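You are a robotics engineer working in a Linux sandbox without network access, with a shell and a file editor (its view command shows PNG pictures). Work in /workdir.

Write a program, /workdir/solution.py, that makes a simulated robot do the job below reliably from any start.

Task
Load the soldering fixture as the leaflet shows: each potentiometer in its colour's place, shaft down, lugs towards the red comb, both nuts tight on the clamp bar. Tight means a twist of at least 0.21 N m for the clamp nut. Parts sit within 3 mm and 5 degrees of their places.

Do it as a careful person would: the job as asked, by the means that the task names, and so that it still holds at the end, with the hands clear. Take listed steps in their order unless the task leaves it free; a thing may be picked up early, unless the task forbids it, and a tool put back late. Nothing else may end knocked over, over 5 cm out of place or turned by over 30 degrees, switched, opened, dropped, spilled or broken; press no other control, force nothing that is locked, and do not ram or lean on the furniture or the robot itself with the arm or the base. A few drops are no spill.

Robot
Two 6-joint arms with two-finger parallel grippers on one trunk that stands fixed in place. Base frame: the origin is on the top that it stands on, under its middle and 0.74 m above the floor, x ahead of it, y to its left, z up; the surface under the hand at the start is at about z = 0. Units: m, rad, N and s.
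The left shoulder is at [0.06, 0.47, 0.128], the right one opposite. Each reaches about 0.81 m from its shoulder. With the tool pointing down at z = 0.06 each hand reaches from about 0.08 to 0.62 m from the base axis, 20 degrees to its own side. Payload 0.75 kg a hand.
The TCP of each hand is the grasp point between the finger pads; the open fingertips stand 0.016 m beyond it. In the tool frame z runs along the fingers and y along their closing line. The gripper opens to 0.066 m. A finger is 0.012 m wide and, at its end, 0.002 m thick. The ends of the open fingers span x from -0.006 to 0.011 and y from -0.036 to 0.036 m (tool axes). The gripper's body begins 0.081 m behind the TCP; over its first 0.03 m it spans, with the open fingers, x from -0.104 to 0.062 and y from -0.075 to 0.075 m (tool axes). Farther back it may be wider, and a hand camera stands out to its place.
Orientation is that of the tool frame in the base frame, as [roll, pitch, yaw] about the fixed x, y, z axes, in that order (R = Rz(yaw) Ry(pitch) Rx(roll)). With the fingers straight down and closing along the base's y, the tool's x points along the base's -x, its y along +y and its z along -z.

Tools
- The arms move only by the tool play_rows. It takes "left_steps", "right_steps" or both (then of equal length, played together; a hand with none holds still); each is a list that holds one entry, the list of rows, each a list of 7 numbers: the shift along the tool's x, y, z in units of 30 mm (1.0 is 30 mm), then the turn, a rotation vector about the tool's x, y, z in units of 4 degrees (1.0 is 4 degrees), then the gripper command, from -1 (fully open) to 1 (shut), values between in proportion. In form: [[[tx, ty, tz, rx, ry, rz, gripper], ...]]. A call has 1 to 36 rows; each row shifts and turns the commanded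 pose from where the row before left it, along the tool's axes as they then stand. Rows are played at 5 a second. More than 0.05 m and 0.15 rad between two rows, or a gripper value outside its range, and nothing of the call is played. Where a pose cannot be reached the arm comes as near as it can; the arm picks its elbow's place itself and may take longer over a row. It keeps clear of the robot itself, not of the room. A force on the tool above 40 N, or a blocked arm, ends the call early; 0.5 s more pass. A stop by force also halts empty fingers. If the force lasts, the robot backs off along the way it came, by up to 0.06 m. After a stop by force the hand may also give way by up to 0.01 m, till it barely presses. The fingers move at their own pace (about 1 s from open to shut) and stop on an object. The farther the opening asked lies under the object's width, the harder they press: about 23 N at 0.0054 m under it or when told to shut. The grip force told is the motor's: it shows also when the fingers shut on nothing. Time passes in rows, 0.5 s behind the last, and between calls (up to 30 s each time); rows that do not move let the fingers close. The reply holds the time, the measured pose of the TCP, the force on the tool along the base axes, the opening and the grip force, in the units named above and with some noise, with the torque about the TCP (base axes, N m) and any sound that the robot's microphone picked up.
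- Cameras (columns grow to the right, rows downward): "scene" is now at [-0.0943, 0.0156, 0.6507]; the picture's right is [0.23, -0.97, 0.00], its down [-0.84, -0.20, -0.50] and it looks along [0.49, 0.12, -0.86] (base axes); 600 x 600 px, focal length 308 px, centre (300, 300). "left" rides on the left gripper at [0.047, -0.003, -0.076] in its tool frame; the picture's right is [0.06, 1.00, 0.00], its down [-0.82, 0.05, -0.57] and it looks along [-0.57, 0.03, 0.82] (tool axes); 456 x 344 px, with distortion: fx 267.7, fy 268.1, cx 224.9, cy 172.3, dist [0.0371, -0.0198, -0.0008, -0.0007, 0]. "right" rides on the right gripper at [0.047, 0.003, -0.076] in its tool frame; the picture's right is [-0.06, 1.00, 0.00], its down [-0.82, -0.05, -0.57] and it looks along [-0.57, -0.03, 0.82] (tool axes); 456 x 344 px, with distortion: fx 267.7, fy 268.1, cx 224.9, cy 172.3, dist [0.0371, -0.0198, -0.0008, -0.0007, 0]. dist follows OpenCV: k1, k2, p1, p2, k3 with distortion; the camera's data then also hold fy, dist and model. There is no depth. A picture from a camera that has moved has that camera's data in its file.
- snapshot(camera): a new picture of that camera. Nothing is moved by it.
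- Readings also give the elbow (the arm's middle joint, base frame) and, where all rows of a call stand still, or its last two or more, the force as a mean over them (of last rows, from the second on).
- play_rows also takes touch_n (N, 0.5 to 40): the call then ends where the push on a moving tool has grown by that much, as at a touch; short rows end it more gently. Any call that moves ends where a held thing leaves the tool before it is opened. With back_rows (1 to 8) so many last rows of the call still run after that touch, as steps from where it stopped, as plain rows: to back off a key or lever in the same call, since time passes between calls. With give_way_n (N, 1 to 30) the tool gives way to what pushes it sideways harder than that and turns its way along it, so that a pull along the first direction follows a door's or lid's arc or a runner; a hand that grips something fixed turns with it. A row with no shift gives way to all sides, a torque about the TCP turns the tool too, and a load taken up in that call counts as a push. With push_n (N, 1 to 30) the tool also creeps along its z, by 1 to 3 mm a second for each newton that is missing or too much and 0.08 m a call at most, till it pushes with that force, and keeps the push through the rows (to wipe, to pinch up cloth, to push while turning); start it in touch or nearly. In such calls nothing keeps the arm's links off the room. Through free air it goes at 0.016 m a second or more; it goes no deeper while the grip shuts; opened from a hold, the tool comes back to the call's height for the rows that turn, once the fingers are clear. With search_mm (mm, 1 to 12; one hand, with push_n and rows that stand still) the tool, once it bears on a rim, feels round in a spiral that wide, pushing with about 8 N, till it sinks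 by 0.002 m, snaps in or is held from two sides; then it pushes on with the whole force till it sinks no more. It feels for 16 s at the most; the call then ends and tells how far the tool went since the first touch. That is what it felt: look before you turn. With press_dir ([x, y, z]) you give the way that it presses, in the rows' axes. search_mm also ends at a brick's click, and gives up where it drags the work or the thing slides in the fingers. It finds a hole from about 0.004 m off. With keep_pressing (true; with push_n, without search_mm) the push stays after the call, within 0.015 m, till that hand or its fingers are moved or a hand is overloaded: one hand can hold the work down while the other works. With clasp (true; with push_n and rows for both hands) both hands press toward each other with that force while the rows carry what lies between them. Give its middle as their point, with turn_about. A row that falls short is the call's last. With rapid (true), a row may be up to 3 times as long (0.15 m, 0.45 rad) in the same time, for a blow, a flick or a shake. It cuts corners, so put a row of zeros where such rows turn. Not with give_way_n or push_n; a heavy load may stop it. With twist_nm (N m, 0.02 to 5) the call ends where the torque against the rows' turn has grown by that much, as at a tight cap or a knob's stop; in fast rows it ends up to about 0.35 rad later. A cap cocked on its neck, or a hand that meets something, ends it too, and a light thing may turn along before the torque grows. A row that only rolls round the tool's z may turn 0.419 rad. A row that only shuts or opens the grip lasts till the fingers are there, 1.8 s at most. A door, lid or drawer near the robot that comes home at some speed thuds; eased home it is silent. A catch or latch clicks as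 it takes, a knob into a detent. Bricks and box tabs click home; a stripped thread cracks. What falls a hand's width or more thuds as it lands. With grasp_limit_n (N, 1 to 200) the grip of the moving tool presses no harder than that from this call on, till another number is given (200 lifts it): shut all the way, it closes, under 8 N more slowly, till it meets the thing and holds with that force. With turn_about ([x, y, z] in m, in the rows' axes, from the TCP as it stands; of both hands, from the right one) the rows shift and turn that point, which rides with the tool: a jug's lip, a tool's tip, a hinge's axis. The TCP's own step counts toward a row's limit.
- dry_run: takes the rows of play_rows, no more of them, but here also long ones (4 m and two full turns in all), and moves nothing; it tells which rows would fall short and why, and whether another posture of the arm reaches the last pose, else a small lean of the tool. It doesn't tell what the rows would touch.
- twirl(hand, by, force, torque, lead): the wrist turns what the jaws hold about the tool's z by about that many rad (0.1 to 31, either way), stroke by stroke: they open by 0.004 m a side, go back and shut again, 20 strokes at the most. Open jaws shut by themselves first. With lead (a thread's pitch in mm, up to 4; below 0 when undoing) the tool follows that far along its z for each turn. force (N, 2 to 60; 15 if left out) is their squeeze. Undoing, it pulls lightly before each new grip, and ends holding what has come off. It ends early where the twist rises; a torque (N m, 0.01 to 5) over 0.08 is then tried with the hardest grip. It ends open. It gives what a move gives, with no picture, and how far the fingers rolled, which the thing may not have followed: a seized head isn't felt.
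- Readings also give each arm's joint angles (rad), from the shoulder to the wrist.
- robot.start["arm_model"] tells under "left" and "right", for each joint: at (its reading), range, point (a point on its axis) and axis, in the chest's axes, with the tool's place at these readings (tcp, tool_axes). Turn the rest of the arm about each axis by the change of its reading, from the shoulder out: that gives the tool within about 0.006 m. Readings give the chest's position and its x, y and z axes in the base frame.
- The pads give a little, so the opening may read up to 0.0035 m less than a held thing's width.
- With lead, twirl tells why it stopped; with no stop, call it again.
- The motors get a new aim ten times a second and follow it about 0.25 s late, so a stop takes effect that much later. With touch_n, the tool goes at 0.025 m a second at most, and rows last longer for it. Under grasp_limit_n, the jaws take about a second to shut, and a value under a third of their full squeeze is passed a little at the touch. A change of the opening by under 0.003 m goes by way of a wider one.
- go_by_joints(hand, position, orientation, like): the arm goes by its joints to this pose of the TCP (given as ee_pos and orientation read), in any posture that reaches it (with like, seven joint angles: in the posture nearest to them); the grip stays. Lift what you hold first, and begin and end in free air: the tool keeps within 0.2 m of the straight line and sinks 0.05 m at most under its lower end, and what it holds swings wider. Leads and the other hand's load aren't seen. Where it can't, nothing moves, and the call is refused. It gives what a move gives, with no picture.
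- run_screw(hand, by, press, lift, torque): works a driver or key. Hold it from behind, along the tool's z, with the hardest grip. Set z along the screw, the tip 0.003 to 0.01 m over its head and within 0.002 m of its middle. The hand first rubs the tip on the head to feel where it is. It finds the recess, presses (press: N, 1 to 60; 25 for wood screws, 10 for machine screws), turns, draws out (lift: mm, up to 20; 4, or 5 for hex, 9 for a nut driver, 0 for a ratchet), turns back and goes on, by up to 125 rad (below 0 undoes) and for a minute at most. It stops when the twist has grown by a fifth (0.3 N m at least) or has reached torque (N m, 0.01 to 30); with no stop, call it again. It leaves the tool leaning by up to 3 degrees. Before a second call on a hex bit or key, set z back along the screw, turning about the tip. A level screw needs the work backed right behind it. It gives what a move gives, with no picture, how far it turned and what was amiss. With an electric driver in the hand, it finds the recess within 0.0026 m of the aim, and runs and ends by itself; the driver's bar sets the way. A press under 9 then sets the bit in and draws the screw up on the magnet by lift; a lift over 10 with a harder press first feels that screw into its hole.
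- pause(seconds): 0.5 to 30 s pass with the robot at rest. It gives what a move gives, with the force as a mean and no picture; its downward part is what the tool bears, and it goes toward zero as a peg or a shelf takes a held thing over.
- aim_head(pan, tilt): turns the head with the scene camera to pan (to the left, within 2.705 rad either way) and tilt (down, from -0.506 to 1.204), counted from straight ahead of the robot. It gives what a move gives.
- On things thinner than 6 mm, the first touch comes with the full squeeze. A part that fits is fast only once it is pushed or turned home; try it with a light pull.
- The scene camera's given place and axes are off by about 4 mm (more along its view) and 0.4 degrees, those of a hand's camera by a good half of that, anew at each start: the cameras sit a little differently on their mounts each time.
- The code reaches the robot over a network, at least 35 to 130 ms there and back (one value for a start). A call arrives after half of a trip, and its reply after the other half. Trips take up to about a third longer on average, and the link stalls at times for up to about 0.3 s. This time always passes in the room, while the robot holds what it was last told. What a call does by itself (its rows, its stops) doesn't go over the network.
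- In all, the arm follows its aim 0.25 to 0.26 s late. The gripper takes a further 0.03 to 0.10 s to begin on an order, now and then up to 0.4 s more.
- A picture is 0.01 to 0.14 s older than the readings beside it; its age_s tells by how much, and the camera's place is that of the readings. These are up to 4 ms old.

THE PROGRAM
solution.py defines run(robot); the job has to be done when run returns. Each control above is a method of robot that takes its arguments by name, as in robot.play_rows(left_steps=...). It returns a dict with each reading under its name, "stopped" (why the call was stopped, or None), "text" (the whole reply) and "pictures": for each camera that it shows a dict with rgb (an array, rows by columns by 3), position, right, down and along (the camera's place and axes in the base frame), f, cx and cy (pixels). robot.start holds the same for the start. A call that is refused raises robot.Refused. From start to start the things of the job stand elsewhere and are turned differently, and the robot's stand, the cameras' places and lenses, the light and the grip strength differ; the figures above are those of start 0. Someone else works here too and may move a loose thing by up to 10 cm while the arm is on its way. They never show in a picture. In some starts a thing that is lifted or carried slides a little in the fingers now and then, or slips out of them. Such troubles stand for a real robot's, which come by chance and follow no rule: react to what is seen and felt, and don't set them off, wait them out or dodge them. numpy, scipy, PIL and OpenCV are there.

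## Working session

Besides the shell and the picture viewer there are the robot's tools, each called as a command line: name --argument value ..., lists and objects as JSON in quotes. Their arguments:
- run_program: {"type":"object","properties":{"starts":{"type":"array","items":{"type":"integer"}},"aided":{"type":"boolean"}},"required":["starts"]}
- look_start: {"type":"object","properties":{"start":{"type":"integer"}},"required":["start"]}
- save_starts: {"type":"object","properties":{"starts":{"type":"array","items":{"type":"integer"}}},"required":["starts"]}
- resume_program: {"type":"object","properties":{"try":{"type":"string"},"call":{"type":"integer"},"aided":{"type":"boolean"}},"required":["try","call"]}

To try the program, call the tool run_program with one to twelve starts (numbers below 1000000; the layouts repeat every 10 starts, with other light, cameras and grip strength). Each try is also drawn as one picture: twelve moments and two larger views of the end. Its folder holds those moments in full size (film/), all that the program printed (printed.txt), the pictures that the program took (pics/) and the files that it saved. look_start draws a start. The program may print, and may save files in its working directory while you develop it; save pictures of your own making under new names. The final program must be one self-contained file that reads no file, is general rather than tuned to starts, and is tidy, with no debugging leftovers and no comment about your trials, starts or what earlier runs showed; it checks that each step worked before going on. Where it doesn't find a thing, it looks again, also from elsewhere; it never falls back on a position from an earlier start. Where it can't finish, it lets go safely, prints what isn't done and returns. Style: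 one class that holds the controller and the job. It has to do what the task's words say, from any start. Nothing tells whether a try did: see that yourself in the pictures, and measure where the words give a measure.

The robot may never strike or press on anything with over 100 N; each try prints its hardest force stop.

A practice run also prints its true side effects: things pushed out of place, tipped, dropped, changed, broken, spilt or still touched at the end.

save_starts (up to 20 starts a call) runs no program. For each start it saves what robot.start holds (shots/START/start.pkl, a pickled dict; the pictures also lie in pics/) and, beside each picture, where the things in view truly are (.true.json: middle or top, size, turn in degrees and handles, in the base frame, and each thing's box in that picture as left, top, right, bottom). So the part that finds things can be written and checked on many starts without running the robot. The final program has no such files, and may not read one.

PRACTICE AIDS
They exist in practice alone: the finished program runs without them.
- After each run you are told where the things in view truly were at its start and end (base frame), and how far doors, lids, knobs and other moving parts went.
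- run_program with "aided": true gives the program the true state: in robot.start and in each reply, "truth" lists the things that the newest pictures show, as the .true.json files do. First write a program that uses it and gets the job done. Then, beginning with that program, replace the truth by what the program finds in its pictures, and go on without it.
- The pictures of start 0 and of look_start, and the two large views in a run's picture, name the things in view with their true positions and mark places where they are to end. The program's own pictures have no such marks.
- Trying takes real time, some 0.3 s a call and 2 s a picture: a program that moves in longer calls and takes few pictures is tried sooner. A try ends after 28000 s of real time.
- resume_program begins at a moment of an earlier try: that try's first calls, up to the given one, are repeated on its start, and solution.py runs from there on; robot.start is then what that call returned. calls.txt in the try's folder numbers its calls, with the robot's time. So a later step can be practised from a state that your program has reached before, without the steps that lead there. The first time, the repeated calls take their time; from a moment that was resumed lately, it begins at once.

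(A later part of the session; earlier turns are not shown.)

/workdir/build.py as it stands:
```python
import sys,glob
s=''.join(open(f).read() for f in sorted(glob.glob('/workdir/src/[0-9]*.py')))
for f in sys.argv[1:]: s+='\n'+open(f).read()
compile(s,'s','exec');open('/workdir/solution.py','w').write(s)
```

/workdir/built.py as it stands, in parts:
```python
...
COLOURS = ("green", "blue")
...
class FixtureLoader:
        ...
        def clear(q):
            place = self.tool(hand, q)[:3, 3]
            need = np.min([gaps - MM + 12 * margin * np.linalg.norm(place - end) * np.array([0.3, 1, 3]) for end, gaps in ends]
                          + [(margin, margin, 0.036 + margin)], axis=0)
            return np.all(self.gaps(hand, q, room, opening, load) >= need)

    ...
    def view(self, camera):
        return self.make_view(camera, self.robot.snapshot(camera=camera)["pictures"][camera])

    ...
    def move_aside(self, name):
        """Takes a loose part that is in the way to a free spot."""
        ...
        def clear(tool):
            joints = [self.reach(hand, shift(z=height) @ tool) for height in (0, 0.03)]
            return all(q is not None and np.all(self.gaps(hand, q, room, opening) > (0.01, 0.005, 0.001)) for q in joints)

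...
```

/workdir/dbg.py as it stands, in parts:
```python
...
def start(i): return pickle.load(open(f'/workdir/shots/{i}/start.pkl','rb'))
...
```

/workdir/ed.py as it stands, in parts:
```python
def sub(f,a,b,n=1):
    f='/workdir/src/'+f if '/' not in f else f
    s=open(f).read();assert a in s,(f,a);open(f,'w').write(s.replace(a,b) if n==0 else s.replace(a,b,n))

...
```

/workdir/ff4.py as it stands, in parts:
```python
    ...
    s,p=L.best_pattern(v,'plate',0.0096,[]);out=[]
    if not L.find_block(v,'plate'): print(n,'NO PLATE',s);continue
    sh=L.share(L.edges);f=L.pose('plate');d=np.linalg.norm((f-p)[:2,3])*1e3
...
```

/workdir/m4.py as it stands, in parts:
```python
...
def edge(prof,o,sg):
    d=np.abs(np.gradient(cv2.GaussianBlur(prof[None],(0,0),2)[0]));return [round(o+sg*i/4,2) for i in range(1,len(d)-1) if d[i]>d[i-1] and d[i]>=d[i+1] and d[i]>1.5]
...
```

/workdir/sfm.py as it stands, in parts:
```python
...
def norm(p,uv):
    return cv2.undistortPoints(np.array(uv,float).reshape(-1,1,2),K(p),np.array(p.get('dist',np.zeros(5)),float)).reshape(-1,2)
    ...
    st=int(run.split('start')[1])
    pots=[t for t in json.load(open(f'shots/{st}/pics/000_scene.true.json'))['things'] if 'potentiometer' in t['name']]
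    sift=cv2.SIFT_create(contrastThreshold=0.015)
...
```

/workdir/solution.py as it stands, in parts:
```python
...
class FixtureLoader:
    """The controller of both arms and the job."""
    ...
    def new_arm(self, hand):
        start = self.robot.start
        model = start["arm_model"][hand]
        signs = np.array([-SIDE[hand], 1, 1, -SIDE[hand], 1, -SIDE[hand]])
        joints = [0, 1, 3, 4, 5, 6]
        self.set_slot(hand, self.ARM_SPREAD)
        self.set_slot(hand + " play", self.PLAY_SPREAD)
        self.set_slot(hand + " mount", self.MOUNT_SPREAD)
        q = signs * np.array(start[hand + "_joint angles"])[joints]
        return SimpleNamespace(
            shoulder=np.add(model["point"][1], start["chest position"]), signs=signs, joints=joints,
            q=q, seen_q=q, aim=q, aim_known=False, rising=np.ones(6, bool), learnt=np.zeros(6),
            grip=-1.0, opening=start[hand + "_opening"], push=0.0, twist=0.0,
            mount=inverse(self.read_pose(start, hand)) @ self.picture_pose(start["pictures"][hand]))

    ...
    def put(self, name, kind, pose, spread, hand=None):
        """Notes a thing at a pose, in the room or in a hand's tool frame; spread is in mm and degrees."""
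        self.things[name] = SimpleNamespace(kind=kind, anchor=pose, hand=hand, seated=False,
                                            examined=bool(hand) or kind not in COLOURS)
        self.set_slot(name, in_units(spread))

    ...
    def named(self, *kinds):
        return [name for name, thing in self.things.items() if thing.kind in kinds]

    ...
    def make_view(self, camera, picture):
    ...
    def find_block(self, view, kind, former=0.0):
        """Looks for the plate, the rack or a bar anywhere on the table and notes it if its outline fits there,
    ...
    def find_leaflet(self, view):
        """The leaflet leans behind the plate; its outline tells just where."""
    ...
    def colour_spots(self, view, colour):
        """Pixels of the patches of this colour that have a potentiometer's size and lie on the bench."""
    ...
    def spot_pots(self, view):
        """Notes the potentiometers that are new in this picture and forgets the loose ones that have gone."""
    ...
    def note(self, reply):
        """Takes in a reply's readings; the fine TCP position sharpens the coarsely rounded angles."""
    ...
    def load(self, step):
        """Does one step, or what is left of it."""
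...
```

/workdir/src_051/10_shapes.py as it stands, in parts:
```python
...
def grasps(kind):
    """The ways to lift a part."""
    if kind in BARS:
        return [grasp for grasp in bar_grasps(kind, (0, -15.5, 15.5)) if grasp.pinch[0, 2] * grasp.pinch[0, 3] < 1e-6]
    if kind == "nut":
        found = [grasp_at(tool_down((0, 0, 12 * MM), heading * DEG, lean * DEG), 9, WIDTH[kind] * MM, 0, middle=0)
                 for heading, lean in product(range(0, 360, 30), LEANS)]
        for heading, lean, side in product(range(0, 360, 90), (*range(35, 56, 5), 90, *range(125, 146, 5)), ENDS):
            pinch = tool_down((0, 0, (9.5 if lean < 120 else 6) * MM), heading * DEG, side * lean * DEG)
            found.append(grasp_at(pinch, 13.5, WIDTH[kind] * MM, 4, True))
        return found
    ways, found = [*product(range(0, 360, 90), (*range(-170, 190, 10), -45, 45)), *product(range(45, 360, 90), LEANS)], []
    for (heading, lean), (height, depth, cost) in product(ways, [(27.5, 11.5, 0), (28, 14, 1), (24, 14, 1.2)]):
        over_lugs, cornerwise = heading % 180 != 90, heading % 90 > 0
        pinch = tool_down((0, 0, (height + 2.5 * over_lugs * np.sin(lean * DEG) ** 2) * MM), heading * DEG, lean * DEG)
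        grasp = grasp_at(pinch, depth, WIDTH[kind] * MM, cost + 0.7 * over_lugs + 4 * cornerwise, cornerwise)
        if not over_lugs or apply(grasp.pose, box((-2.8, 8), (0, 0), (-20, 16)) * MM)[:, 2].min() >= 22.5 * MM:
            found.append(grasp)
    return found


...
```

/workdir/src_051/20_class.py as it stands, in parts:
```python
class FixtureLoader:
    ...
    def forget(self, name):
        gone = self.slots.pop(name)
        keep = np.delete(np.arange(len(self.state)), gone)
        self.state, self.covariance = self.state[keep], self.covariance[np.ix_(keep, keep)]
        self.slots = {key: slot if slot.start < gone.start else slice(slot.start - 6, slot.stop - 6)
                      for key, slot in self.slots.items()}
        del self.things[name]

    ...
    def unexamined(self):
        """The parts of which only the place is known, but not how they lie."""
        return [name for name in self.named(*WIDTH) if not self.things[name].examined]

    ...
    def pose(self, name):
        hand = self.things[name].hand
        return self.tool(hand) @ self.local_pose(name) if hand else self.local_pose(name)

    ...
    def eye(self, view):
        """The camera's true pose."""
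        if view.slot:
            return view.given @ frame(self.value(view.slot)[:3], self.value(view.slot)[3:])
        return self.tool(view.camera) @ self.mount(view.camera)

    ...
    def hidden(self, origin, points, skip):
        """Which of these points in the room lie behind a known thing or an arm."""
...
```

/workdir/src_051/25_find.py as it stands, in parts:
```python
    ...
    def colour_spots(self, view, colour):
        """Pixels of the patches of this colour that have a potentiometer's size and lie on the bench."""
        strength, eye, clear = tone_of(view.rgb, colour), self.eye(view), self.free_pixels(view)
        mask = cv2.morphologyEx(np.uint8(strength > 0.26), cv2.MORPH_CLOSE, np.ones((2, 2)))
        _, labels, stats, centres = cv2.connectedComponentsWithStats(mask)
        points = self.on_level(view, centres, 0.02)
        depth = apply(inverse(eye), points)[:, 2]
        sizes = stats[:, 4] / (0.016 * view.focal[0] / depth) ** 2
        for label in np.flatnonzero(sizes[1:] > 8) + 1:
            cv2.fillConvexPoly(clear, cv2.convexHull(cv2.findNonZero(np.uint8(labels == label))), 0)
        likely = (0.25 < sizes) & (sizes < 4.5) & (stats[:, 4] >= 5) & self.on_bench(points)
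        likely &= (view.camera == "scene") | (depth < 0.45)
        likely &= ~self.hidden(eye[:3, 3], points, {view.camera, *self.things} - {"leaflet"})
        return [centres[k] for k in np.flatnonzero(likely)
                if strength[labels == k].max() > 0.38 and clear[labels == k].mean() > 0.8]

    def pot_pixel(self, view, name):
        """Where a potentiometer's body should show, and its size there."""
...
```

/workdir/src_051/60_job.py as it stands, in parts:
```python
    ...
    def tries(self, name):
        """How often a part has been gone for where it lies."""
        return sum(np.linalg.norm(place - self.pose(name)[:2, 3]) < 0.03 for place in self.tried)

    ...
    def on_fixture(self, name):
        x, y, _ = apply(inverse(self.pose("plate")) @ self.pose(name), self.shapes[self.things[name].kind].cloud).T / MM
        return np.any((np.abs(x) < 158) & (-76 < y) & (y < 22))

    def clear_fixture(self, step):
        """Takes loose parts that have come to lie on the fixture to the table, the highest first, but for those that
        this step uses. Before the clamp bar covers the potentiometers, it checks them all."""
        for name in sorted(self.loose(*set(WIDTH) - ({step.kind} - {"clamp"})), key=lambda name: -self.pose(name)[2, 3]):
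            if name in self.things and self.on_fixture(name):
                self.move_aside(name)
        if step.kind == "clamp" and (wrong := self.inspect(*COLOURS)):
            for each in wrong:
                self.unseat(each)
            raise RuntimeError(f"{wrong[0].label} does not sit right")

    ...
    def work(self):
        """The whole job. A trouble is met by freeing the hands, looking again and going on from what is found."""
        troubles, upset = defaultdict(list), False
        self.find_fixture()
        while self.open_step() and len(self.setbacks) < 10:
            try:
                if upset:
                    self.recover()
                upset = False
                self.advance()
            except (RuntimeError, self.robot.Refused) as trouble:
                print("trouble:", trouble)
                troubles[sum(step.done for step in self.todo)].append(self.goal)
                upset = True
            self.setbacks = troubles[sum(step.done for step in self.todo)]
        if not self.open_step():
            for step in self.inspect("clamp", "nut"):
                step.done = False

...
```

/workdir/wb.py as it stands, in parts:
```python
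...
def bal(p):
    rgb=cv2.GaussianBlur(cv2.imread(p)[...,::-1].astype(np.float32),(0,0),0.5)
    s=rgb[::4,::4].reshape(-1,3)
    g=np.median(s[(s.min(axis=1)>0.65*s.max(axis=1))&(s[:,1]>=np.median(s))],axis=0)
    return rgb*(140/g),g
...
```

View /workdir/tmp.jpg

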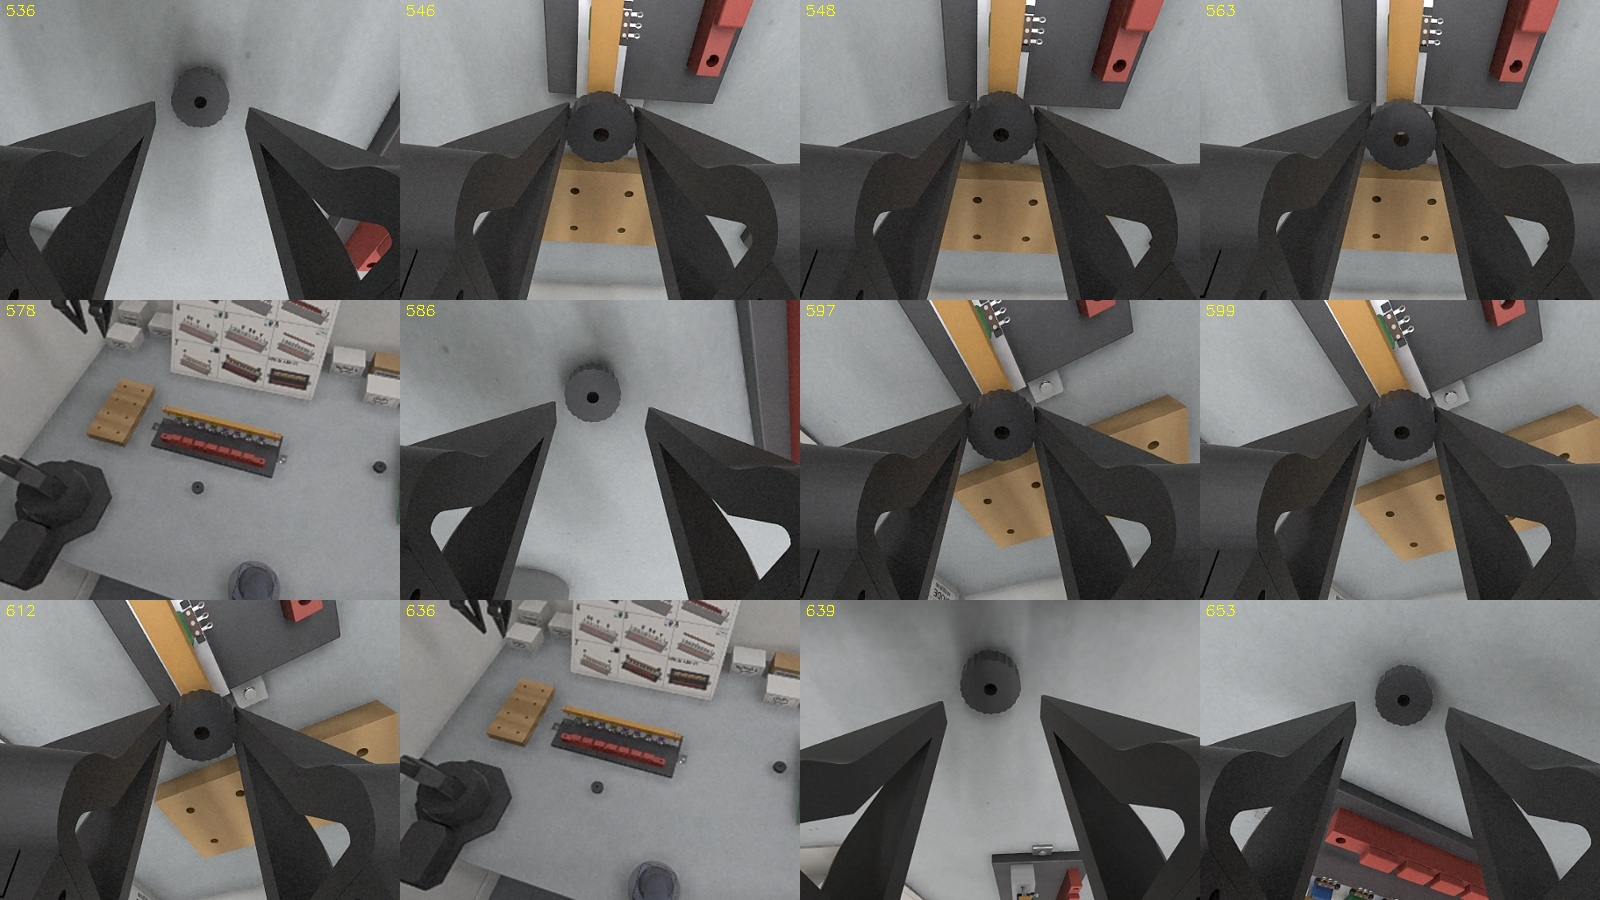

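```bash
cd /workdir; cp -r src src_052; python - <<'E'
from ed import *
sub('src/25_find.py','''        likely &= ~self.hidden(eye[:3, 3], points, {view.camera, *self.things} - {"leaflet"})
        return [centres[k] for k in np.flatnonzero(likely)
                if strength[labels == k].max() > 0.38 and clear[labels == k].mean() > 0.8]
''','''        likely &= ~self.hidden(eye[:3, 3], points, {view.camera, *self.things} - {"leaflet"})
        lead = view.rgb[..., 1 + COLOURS.index(colour)] - np.median(view.rgb, axis=2)
        return [centres[k] for k in np.flatnonzero(likely)
                if strength[labels == k].max() > 0.38 and lead[labels == k].max() > 10 and clear[labels == k].mean() > 0.8]
''')
sub('src/25_find.py','''        """Pixels of the patches of this colour that have a potentiometer's size and lie on the bench."""''',
'''        """Pixels of the patches of this colour that have a potentiometer's size and lie on the bench. The colour's own
        channel has to lead the others, which it barely does in the tinted fringe of a dark edge."""''')
sub('src/10_shapes.py','''        over_lugs, cornerwise = heading % 180 != 90, heading % 90 > 0
''','''        over_lugs, cornerwise = heading % 180 != 90, heading % 90 > 0
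        doubtful = cornerwise or (heading == 90 and 25 < lean < 90)  # there the lugs hide the body's edge from the camera
''')
sub('src/10_shapes.py','''cost + 0.7 * over_lugs + 4 * cornerwise, cornerwise)''','''cost + 0.7 * over_lugs + 4 * doubtful, doubtful)''')
sub('src/60_job.py','''            if name in self.things and self.on_fixture(name):
                self.move_aside(name)
''','''            if name in self.unexamined() and self.on_fixture(name) and self.tries(name) > 2:
                self.forget(name)
            elif name in self.things and self.on_fixture(name):
                self.tried.append(self.pose(name)[:2, 3])
                self.move_aside(name)
''')
sub('src/60_job.py','''        this step uses. Before the clamp bar covers the potentiometers, it checks them all."""''','''        this step uses or that close looks keep missing. Before the clamp bar covers the potentiometers, it checks them all."""''')
sub('src/60_job.py','len(self.setbacks) < 10','len(self.setbacks) < 15')
E
grep -n "makeshift" src/*.py | cut -c1-200; grep -n "def unexamined" -A3 src/20_class.py; awk 'length>130' src/*.py
cat > xs.py <<'E'
import glob,cv2,numpy as np
rows=[]
for d in glob.glob('shots/*'):
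    r=[int(d[6:])]
    for cam in ('scene','left','right'):
        im=cv2.imread(glob.glob(d+f'/pics/*{cam}.png')[0]).astype(np.float32);s=im[::4,::4].reshape(-1,3)
        g=np.median(s[(s.min(1)>0.65*s.max(1))&(s[:,1]>=np.median(s))],axis=0);y=im.mean(2)
        hp=y-cv2.GaussianBlur(y,(0,0),1.0);noise=np.median(np.abs(hp))/g.mean()*140
        gr=lambda a:np.hypot(*np.gradient(a));sharp=np.percentile(gr(y),99.7)/np.percentile(gr(cv2.GaussianBlur(y,(0,0),2)),99.7)
        r+=[g.mean(),np.log(g[0]/g[2]),np.log(g[1]**2/g[0]/g[2])/2,noise,sharp]
    rows.append(r)
a=np.array(rows);np.set_printoptions(precision=2,suppress=True,linewidth=200)
names=[c+' '+n for c in ('scene','left','right') for n in ('bright','blue','green','noise','sharp')]
for i,n in enumerate(names):
    o=np.argsort(a[:,i+1]);print(n,'lo',[(int(a[k,0]),round(a[k,i+1].item(),2)) for k in o[:3]],'hi',[(int(a[k,0]),round(a[k,i+1].item(),2)) for k in o[::-1][:3]])
z=(a[:,1:11]-a[:,1:11].mean(0))/a[:,1:11].std(0);o=np.argsort(-(z**2).sum(1));print([int(a[k,0]) for k in o[:15]])
E
python xs.py
```

```text
src/10_shapes.py:115:def grasp_at(pinch, depth, width, cost, makeshift=False, middle=2.6):
src/10_shapes.py:117:    A makeshift one will do to move the part, but not to fit it."""
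src/10_shapes.py:119:                           makeshift=makeshift)
src/50_handle.py:111:        steep = [k for k, way in enumerate(ways) if lean_of(way.pose) < step.lean * DEG + 0.01 and not way.makeshift]
src/50_handle.py:207:        self.shut_on(hand, grasp.width, grasp.makeshift)
src/50_handle.py:240:        if kind == "nut" and move.grasp.makeshift:
155:    def unexamined(self):
156-        """The parts of which only the place is known, but not how they lie."""
157-        return [name for name in self.named(*WIDTH) if not self.things[name].examined]
158-
scene bright lo [(135, 121.33), (133, 124.33), (119, 128.67)] hi [(146, 194.0), (129, 189.0), (128, 188.67)]
scene blue lo [(126, -0.18), (176, -0.17), (137, -0.16)] hi [(139, 0.09), (0, 0.09), (123, 0.08)]
scene green lo [(176, -0.01), (116, -0.01), (7, -0.01)] hi [(112, 0.05), (156, 0.05), (126, 0.05)]
scene noise lo [(146, 0.38), (177, 0.4), (102, 0.41)] hi [(135, 1.58), (83, 1.37), (101, 1.35)]
scene sharp lo [(187, 2.86), (122, 2.86), (145, 2.87)] hi [(131, 4.71), (121, 4.57), (161, 4.55)]
left bright lo [(117, 59.67), (151, 111.67), (101, 118.67)] hi [(122, 194.67), (6, 193.67), (4, 184.67)]
left blue lo [(119, -0.21), (137, -0.19), (206, -0.16)] hi [(114, 0.09), (134, 0.06), (123, 0.05)]
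left green lo [(176, -0.01), (105, -0.0), (83, 0.0)] hi [(126, 0.05), (166, 0.05), (102, 0.05)]
left noise lo [(122, 0.36), (129, 0.37), (139, 0.43)] hi [(155, 1.46), (187, 1.45), (118, 1.4)]
left sharp lo [(132, 1.86), (146, 1.86), (119, 1.87)] hi [(100, 3.26), (114, 3.26), (155, 3.22)]
right bright lo [(102, 117.67), (127, 122.67), (186, 127.0)] hi [(123, 197.0), (122, 191.0), (157, 182.33)]
right blue lo [(137, -0.15), (147, -0.14), (131, -0.14)] hi [(167, 0.09), (165, 0.08), (106, 0.07)]
right green lo [(133, -0.01), (110, -0.01), (111, -0.0)] hi [(119, 0.07), (4, 0.06), (112, 0.05)]
right noise lo [(145, 0.43), (123, 0.44), (109, 0.45)] hi [(7, 1.58), (115, 1.53), (105, 1.52)]
right sharp lo [(139, 1.88), (147, 1.94), (4, 1.97)] hi [(156, 3.36), (2, 3.21), (149, 3.2)]
[126, 176, 119, 117, 137, 135, 114, 122, 101, 4, 146, 123, 116, 129, 128]
```

```bash
cd /workdir; python - <<'E'
exec(open('wb.py').read().split("if __name__")[0])
np.set_printoptions(precision=2,suppress=True,linewidth=200)
sc=sorted(glob.glob('runs/052_start90/pics/*scene.png'))
print([bal(p)[1].round().tolist() for p in sc[::4]])
out=[]
for st in range(0,91):
    for d in sorted(glob.glob(f'runs/0*_start{st}'))[-1:]:
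        for cam in ('scene','left','right'):
          ps=sorted(glob.glob(d+f'/pics/*{cam}.png'))
          if ps:
            g=bal(ps[0])[1];out.append((round(float(np.log(g[2]/g[0])),2),st,cam))
out.sort();print(out[:8],out[-8:])
E
```

```text
[[123.0, 147.0, 162.0], [122.0, 145.0, 161.0], [123.0, 145.0, 160.0], [123.0, 145.0, 160.0], [123.0, 146.0, 162.0], [123.0, 147.0, 162.0]]
[(-0.29, 53, 'left'), (-0.16, 17, 'right'), (-0.16, 72, 'right'), (-0.16, 77, 'left'), (-0.14, 25, 'scene'), (-0.14, 54, 'left'), (-0.14, 63, 'left'), (-0.14, 77, 'right')] [(0.09, 48, 'right'), (0.09, 84, 'scene'), (0.1, 68, 'left'), (0.1, 75, 'right'), (0.1, 90, 'right'), (0.11, 72, 'left'), (0.14, 12, 'scene'), (0.28, 90, 'scene')]
```

save_starts --starts '[1000,1001,1002,1003,1004,1005,1006,1007,1008,1009,1010,1011,1012,1013,1014,1015,1016,1017,1018,1019]'

```text
shots/1000: start.pkl, pics/000_scene.true.json, pics/000_right.true.json, pics/000_left.true.json
shots/1001: start.pkl, pics/000_scene.true.json, pics/000_right.true.json, pics/000_left.true.json
shots/1002: start.pkl, pics/000_scene.true.json, pics/000_right.true.json, pics/000_left.true.json
shots/1003: start.pkl, pics/000_scene.true.json, pics/000_right.true.json, pics/000_left.true.json
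shots/1004: start.pkl, pics/000_scene.true.json, pics/000_right.true.json, pics/000_left.true.json
shots/1005: start.pkl, pics/000_scene.true.json, pics/000_right.true.json, pics/000_left.true.json
shots/1006: start.pkl, pics/000_scene.true.json, pics/000_right.true.json, pics/000_left.true.json
shots/1007: start.pkl, pics/000_scene.true.json, pics/000_right.true.json, pics/000_left.true.json
shots/1008: start.pkl, pics/000_scene.true.json, pics/000_right.true.json, pics/000_left.true.json
shots/1009: start.pkl, pics/000_scene.true.json, pics/000_right.true.json, pics/000_left.true.json
shots/1010: start.pkl, pics/000_scene.true.json, pics/000_right.true.json, pics/000_left.true.json
shots/1011: start.pkl, pics/000_scene.true.json, pics/000_right.true.json, pics/000_left.true.json
shots/1012: start.pkl, pics/000_scene.true.json, pics/000_right.true.json, pics/000_left.true.json
shots/1013: start.pkl, pics/000_scene.true.json, pics/000_right.true.json, pics/000_left.true.json
shots/1014: start.pkl, pics/000_scene.true.json, pics/000_right.true.json, pics/000_left.true.json
shots/1015: start.pkl, pics/000_scene.true.json, pics/000_right.true.json, pics/000_left.true.json
shots/1016: start.pkl, pics/000_scene.true.json, pics/000_right.true.json, pics/000_left.true.json
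shots/1017: start.pkl, pics/000_scene.true.json, pics/000_right.true.json, pics/000_left.true.json
shots/1018: start.pkl, pics/000_scene.true.json, pics/000_right.true.json, pics/000_left.true.json
shots/1019: start.pkl, pics/000_scene.true.json, pics/000_right.true.json, pics/000_left.true.json
```

save_starts --starts '[1020,1021,1022,1023,1024,1025,1026,1027,1028,1029,1030,1031,1032,1033,1034,1035,1036,1037,1038,1039]'

```text
shots/1020: start.pkl, pics/000_scene.true.json, pics/000_right.true.json, pics/000_left.true.json
shots/1021: start.pkl, pics/000_scene.true.json, pics/000_right.true.json, pics/000_left.true.json
shots/1022: start.pkl, pics/000_scene.true.json, pics/000_right.true.json, pics/000_left.true.json
shots/1023: start.pkl, pics/000_scene.true.json, pics/000_right.true.json, pics/000_left.true.json
shots/1024: start.pkl, pics/000_scene.true.json, pics/000_right.true.json, pics/000_left.true.json
shots/1025: start.pkl, pics/000_scene.true.json, pics/000_right.true.json, pics/000_left.true.json
shots/1026: start.pkl, pics/000_scene.true.json, pics/000_right.true.json, pics/000_left.true.json
shots/1027: start.pkl, pics/000_scene.true.json, pics/000_right.true.json, pics/000_left.true.json
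shots/1028: start.pkl, pics/000_scene.true.json, pics/000_right.true.json, pics/000_left.true.json
shots/1029: start.pkl, pics/000_scene.true.json, pics/000_right.true.json, pics/000_left.true.json
shots/1030: start.pkl, pics/000_scene.true.json, pics/000_right.true.json, pics/000_left.true.json
shots/1031: start.pkl, pics/000_scene.true.json, pics/000_right.true.json, pics/000_left.true.json
shots/1032: start.pkl, pics/000_scene.true.json, pics/000_right.true.json, pics/000_left.true.json
shots/1033: start.pkl, pics/000_scene.true.json, pics/000_right.true.json, pics/000_left.true.json
shots/1034: start.pkl, pics/000_scene.true.json, pics/000_right.true.json, pics/000_left.true.json
shots/1035: start.pkl, pics/000_scene.true.json, pics/000_right.true.json, pics/000_left.true.json
shots/1036: start.pkl, pics/000_scene.true.json, pics/000_right.true.json, pics/000_left.true.json
shots/1037: start.pkl, pics/000_scene.true.json, pics/000_right.true.json, pics/000_left.true.json
shots/1038: start.pkl, pics/000_scene.true.json, pics/000_right.true.json, pics/000_left.true.json
shots/1039: start.pkl, pics/000_scene.true.json, pics/000_right.true.json, pics/000_left.true.json
```

save_starts --starts '[1040,1041,1042,1043,1044,1045,1046,1047,1048,1049,1050,1051,1052,1053,1054,1055,1056,1057,1058,1059]'

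```text
shots/1040: start.pkl, pics/000_scene.true.json, pics/000_right.true.json, pics/000_left.true.json
shots/1041: start.pkl, pics/000_scene.true.json, pics/000_right.true.json, pics/000_left.true.json
shots/1042: start.pkl, pics/000_scene.true.json, pics/000_right.true.json, pics/000_left.true.json
shots/1043: start.pkl, pics/000_scene.true.json, pics/000_right.true.json, pics/000_left.true.json
shots/1044: start.pkl, pics/000_scene.true.json, pics/000_right.true.json, pics/000_left.true.json
shots/1045: start.pkl, pics/000_scene.true.json, pics/000_right.true.json, pics/000_left.true.json
shots/1046: start.pkl, pics/000_scene.true.json, pics/000_right.true.json, pics/000_left.true.json
shots/1047: start.pkl, pics/000_scene.true.json, pics/000_right.true.json, pics/000_left.true.json
shots/1048: start.pkl, pics/000_scene.true.json, pics/000_right.true.json, pics/000_left.true.json
shots/1049: start.pkl, pics/000_scene.true.json, pics/000_right.true.json, pics/000_left.true.json
shots/1050: start.pkl, pics/000_scene.true.json, pics/000_right.true.json, pics/000_left.true.json
shots/1051: start.pkl, pics/000_scene.true.json, pics/000_right.true.json, pics/000_left.true.json
shots/1052: start.pkl, pics/000_scene.true.json, pics/000_right.true.json, pics/000_left.true.json
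shots/1053: start.pkl, pics/000_scene.true.json, pics/000_right.true.json, pics/000_left.true.json
shots/1054: start.pkl, pics/000_scene.true.json, pics/000_right.true.json, pics/000_left.true.json
shots/1055: start.pkl, pics/000_scene.true.json, pics/000_right.true.json, pics/000_left.true.json
shots/1056: start.pkl, pics/000_scene.true.json, pics/000_right.true.json, pics/000_left.true.json
shots/1057: start.pkl, pics/000_scene.true.json, pics/000_right.true.json, pics/000_left.true.json
shots/1058: start.pkl, pics/000_scene.true.json, pics/000_right.true.json, pics/000_left.true.json
shots/1059: start.pkl, pics/000_scene.true.json, pics/000_right.true.json, pics/000_left.true.json
```

save_starts --starts '[1060,1061,1062,1063,1064,1065,1066,1067,1068,1069,1070,1071,1072,1073,1074,1075,1076,1077,1078,1079]'

```text
shots/1060: start.pkl, pics/000_scene.true.json, pics/000_right.true.json, pics/000_left.true.json
shots/1061: start.pkl, pics/000_scene.true.json, pics/000_right.true.json, pics/000_left.true.json
shots/1062: start.pkl, pics/000_scene.true.json, pics/000_right.true.json, pics/000_left.true.json
shots/1063: start.pkl, pics/000_scene.true.json, pics/000_right.true.json, pics/000_left.true.json
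shots/1064: start.pkl, pics/000_scene.true.json, pics/000_right.true.json, pics/000_left.true.json
shots/1065: start.pkl, pics/000_scene.true.json, pics/000_right.true.json, pics/000_left.true.json
shots/1066: start.pkl, pics/000_scene.true.json, pics/000_right.true.json, pics/000_left.true.json
shots/1067: start.pkl, pics/000_scene.true.json, pics/000_right.true.json, pics/000_left.true.json
shots/1068: start.pkl, pics/000_scene.true.json, pics/000_right.true.json, pics/000_left.true.json
shots/1069: start.pkl, pics/000_scene.true.json, pics/000_right.true.json, pics/000_left.true.json
shots/1070: start.pkl, pics/000_scene.true.json, pics/000_right.true.json, pics/000_left.true.json
shots/1071: start.pkl, pics/000_scene.true.json, pics/000_right.true.json, pics/000_left.true.json
shots/1072: start.pkl, pics/000_scene.true.json, pics/000_right.true.json, pics/000_left.true.json
shots/1073: start.pkl, pics/000_scene.true.json, pics/000_right.true.json, pics/000_left.true.json
shots/1074: start.pkl, pics/000_scene.true.json, pics/000_right.true.json, pics/000_left.true.json
shots/1075: start.pkl, pics/000_scene.true.json, pics/000_right.true.json, pics/000_left.true.json
shots/1076: start.pkl, pics/000_scene.true.json, pics/000_right.true.json, pics/000_left.true.json
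shots/1077: start.pkl, pics/000_scene.true.json, pics/000_right.true.json, pics/000_left.true.json
shots/1078: start.pkl, pics/000_scene.true.json, pics/000_right.true.json, pics/000_left.true.json
shots/1079: start.pkl, pics/000_scene.true.json, pics/000_right.true.json, pics/000_left.true.json
```

```bash
cd /workdir; python xs.py
```

```text
scene bright lo [(135, 121.33), (1073, 123.33), (133, 124.33)] hi [(1079, 201.33), (1005, 197.67), (1061, 197.0)]
scene blue lo [(126, -0.18), (176, -0.17), (137, -0.16)] hi [(1024, 0.15), (1041, 0.13), (1069, 0.11)]
scene green lo [(1055, -0.02), (176, -0.01), (116, -0.01)] hi [(1003, 0.05), (112, 0.05), (1008, 0.05)]
scene noise lo [(1019, 0.32), (1021, 0.38), (146, 0.38)] hi [(135, 1.58), (1071, 1.45), (1038, 1.42)]
scene sharp lo [(1017, 2.81), (1062, 2.81), (1078, 2.83)] hi [(131, 4.71), (121, 4.57), (1053, 4.57)]
left bright lo [(117, 59.67), (1057, 109.33), (1007, 109.33)] hi [(122, 194.67), (6, 193.67), (1074, 191.0)]
left blue lo [(119, -0.21), (137, -0.19), (206, -0.16)] hi [(1062, 0.14), (1024, 0.12), (1074, 0.12)]
left green lo [(176, -0.01), (105, -0.0), (1029, 0.0)] hi [(1050, 0.07), (1075, 0.06), (1064, 0.06)]
left noise lo [(122, 0.36), (129, 0.37), (1072, 0.4)] hi [(1060, 1.53), (1039, 1.47), (155, 1.46)]
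left sharp lo [(1002, 1.85), (132, 1.86), (146, 1.86)] hi [(1056, 3.64), (1042, 3.53), (1028, 3.44)]
right bright lo [(1029, 114.33), (102, 117.67), (1006, 118.33)] hi [(1011, 205.67), (1061, 205.0), (1001, 198.33)]
right blue lo [(1021, -0.17), (1060, -0.17), (1066, -0.15)] hi [(1062, 0.11), (1052, 0.11), (1043, 0.09)]
right green lo [(1043, -0.02), (1013, -0.02), (133, -0.01)] hi [(119, 0.07), (4, 0.06), (1075, 0.05)]
right noise lo [(1046, 0.42), (1072, 0.42), (1051, 0.43)] hi [(1055, 1.6), (1032, 1.59), (7, 1.58)]
right sharp lo [(139, 1.88), (1071, 1.92), (1011, 1.92)] hi [(1015, 3.37), (156, 3.36), (1031, 3.3)]
[176, 126, 117, 1062, 1074, 119, 1055, 1050, 1042, 137, 1036, 101, 1079, 1024, 122]
```

```bash
cd /workdir; python build.py; cat > sp.py <<'E'
import pickle,json,glob,sys
from solution import *
def pic(p):
    j=json.load(open(p.replace('png','json')));j['rgb']=cv2.imread(p)[...,::-1];return j
def make(st):
    class R: start=pickle.load(open(f'shots/{st}/start.pkl','rb'))
    L=FixtureLoader(R);L.note(R.start);return L,R
tot=Counter()
for st in [176,126,117,1062,1074,119,1055,1050,1042,137,1036,101,1079,1024,122,135,1073,1019,131,1017,1041,1003]:
    L,R=make(st);v=L.make_view('scene',R.start['pictures']['scene'])
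    if not L.find_block(v,'plate'): print(st,'NO PLATE');continue
    L.put('plate','plate',L.pose('plate'),[0]*6);L.find_leaflet(v);L.find_block(v,'rack');L.spot_pots(v)
    tr=json.load(open(f'shots/{st}/pics/000_scene.true.json'));tr=tr if isinstance(tr,list) else tr['things']
    for c in COLOURS:
        T=np.array([t['centre'][:2] for t in tr if t['name'].startswith(c+' pot')]);F=np.array([L.pose(n)[:2,3] for n in L.named(c)]).reshape(-1,2)
        d=np.linalg.norm(T[:,None]-F,axis=2);miss=T[d.min(1,initial=1)>0.02];false=F[d.min(0)>0.02]
        tot.update(true=len(T),miss=len(miss),false=len(false))
        if len(miss) or len(false): print(st,c,'miss',miss.tolist(),'false',false.round(3).tolist())
print(tot)
L,R=make(1000)
for p in sorted(glob.glob('runs/052_start90/pics/*scene.png'))[-3:]:
    v=L.make_view('scene',pic(p));L.find_block(v,'plate');L.find_leaflet(v);print([np.round(L.colour_spots(v,c)).tolist() for c in COLOURS])
E
time python sp.py
```

```text
117 green miss [[0.227, 0.565]] false [[0.213, 0.551]]
117 blue miss [[0.507, 0.511]] false [[0.49, 0.5]]
1074 blue miss [[0.323, 0.327]] false [[0.336, 0.344]]
1024 green miss [[0.344, 0.346]] false [[0.323, 0.347]]
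1073 green miss [[0.357, 0.516]] false [[0.337, 0.518]]
Counter({'true': 176, 'miss': 5, 'false': 5})
[[[227.0, 234.0], [275.0, 243.0], [126.0, 263.0], [180.0, 312.0]], [[225.0, 219.0], [150.0, 234.0], [232.0, 251.0], [232.0, 314.0]]]
[[[227.0, 234.0], [275.0, 243.0], [126.0, 263.0], [180.0, 312.0]], [[225.0, 219.0], [150.0, 234.0], [232.0, 251.0], [232.0, 314.0]]]
[[[227.0, 234.0], [275.0, 243.0], [126.0, 263.0], [180.0, 312.0]], [[225.0, 219.0], [150.0, 234.0], [232.0, 251.0], [232.0, 314.0]]]
real	0m49.028s
user	0m55.235s
sys	0m0.683s
```

```bash
cd /workdir; cat full.py; python build.py dev.py full.py; python -c "import solution"
```

```text
RESUME=None
def experiment(L):
    print('wall',time.strftime('%X'))
    try: L.work()
    except (RuntimeError, L.robot.Refused) as e: print('trouble:',e)
    L.finish();print('wall',time.strftime('%X'))
```

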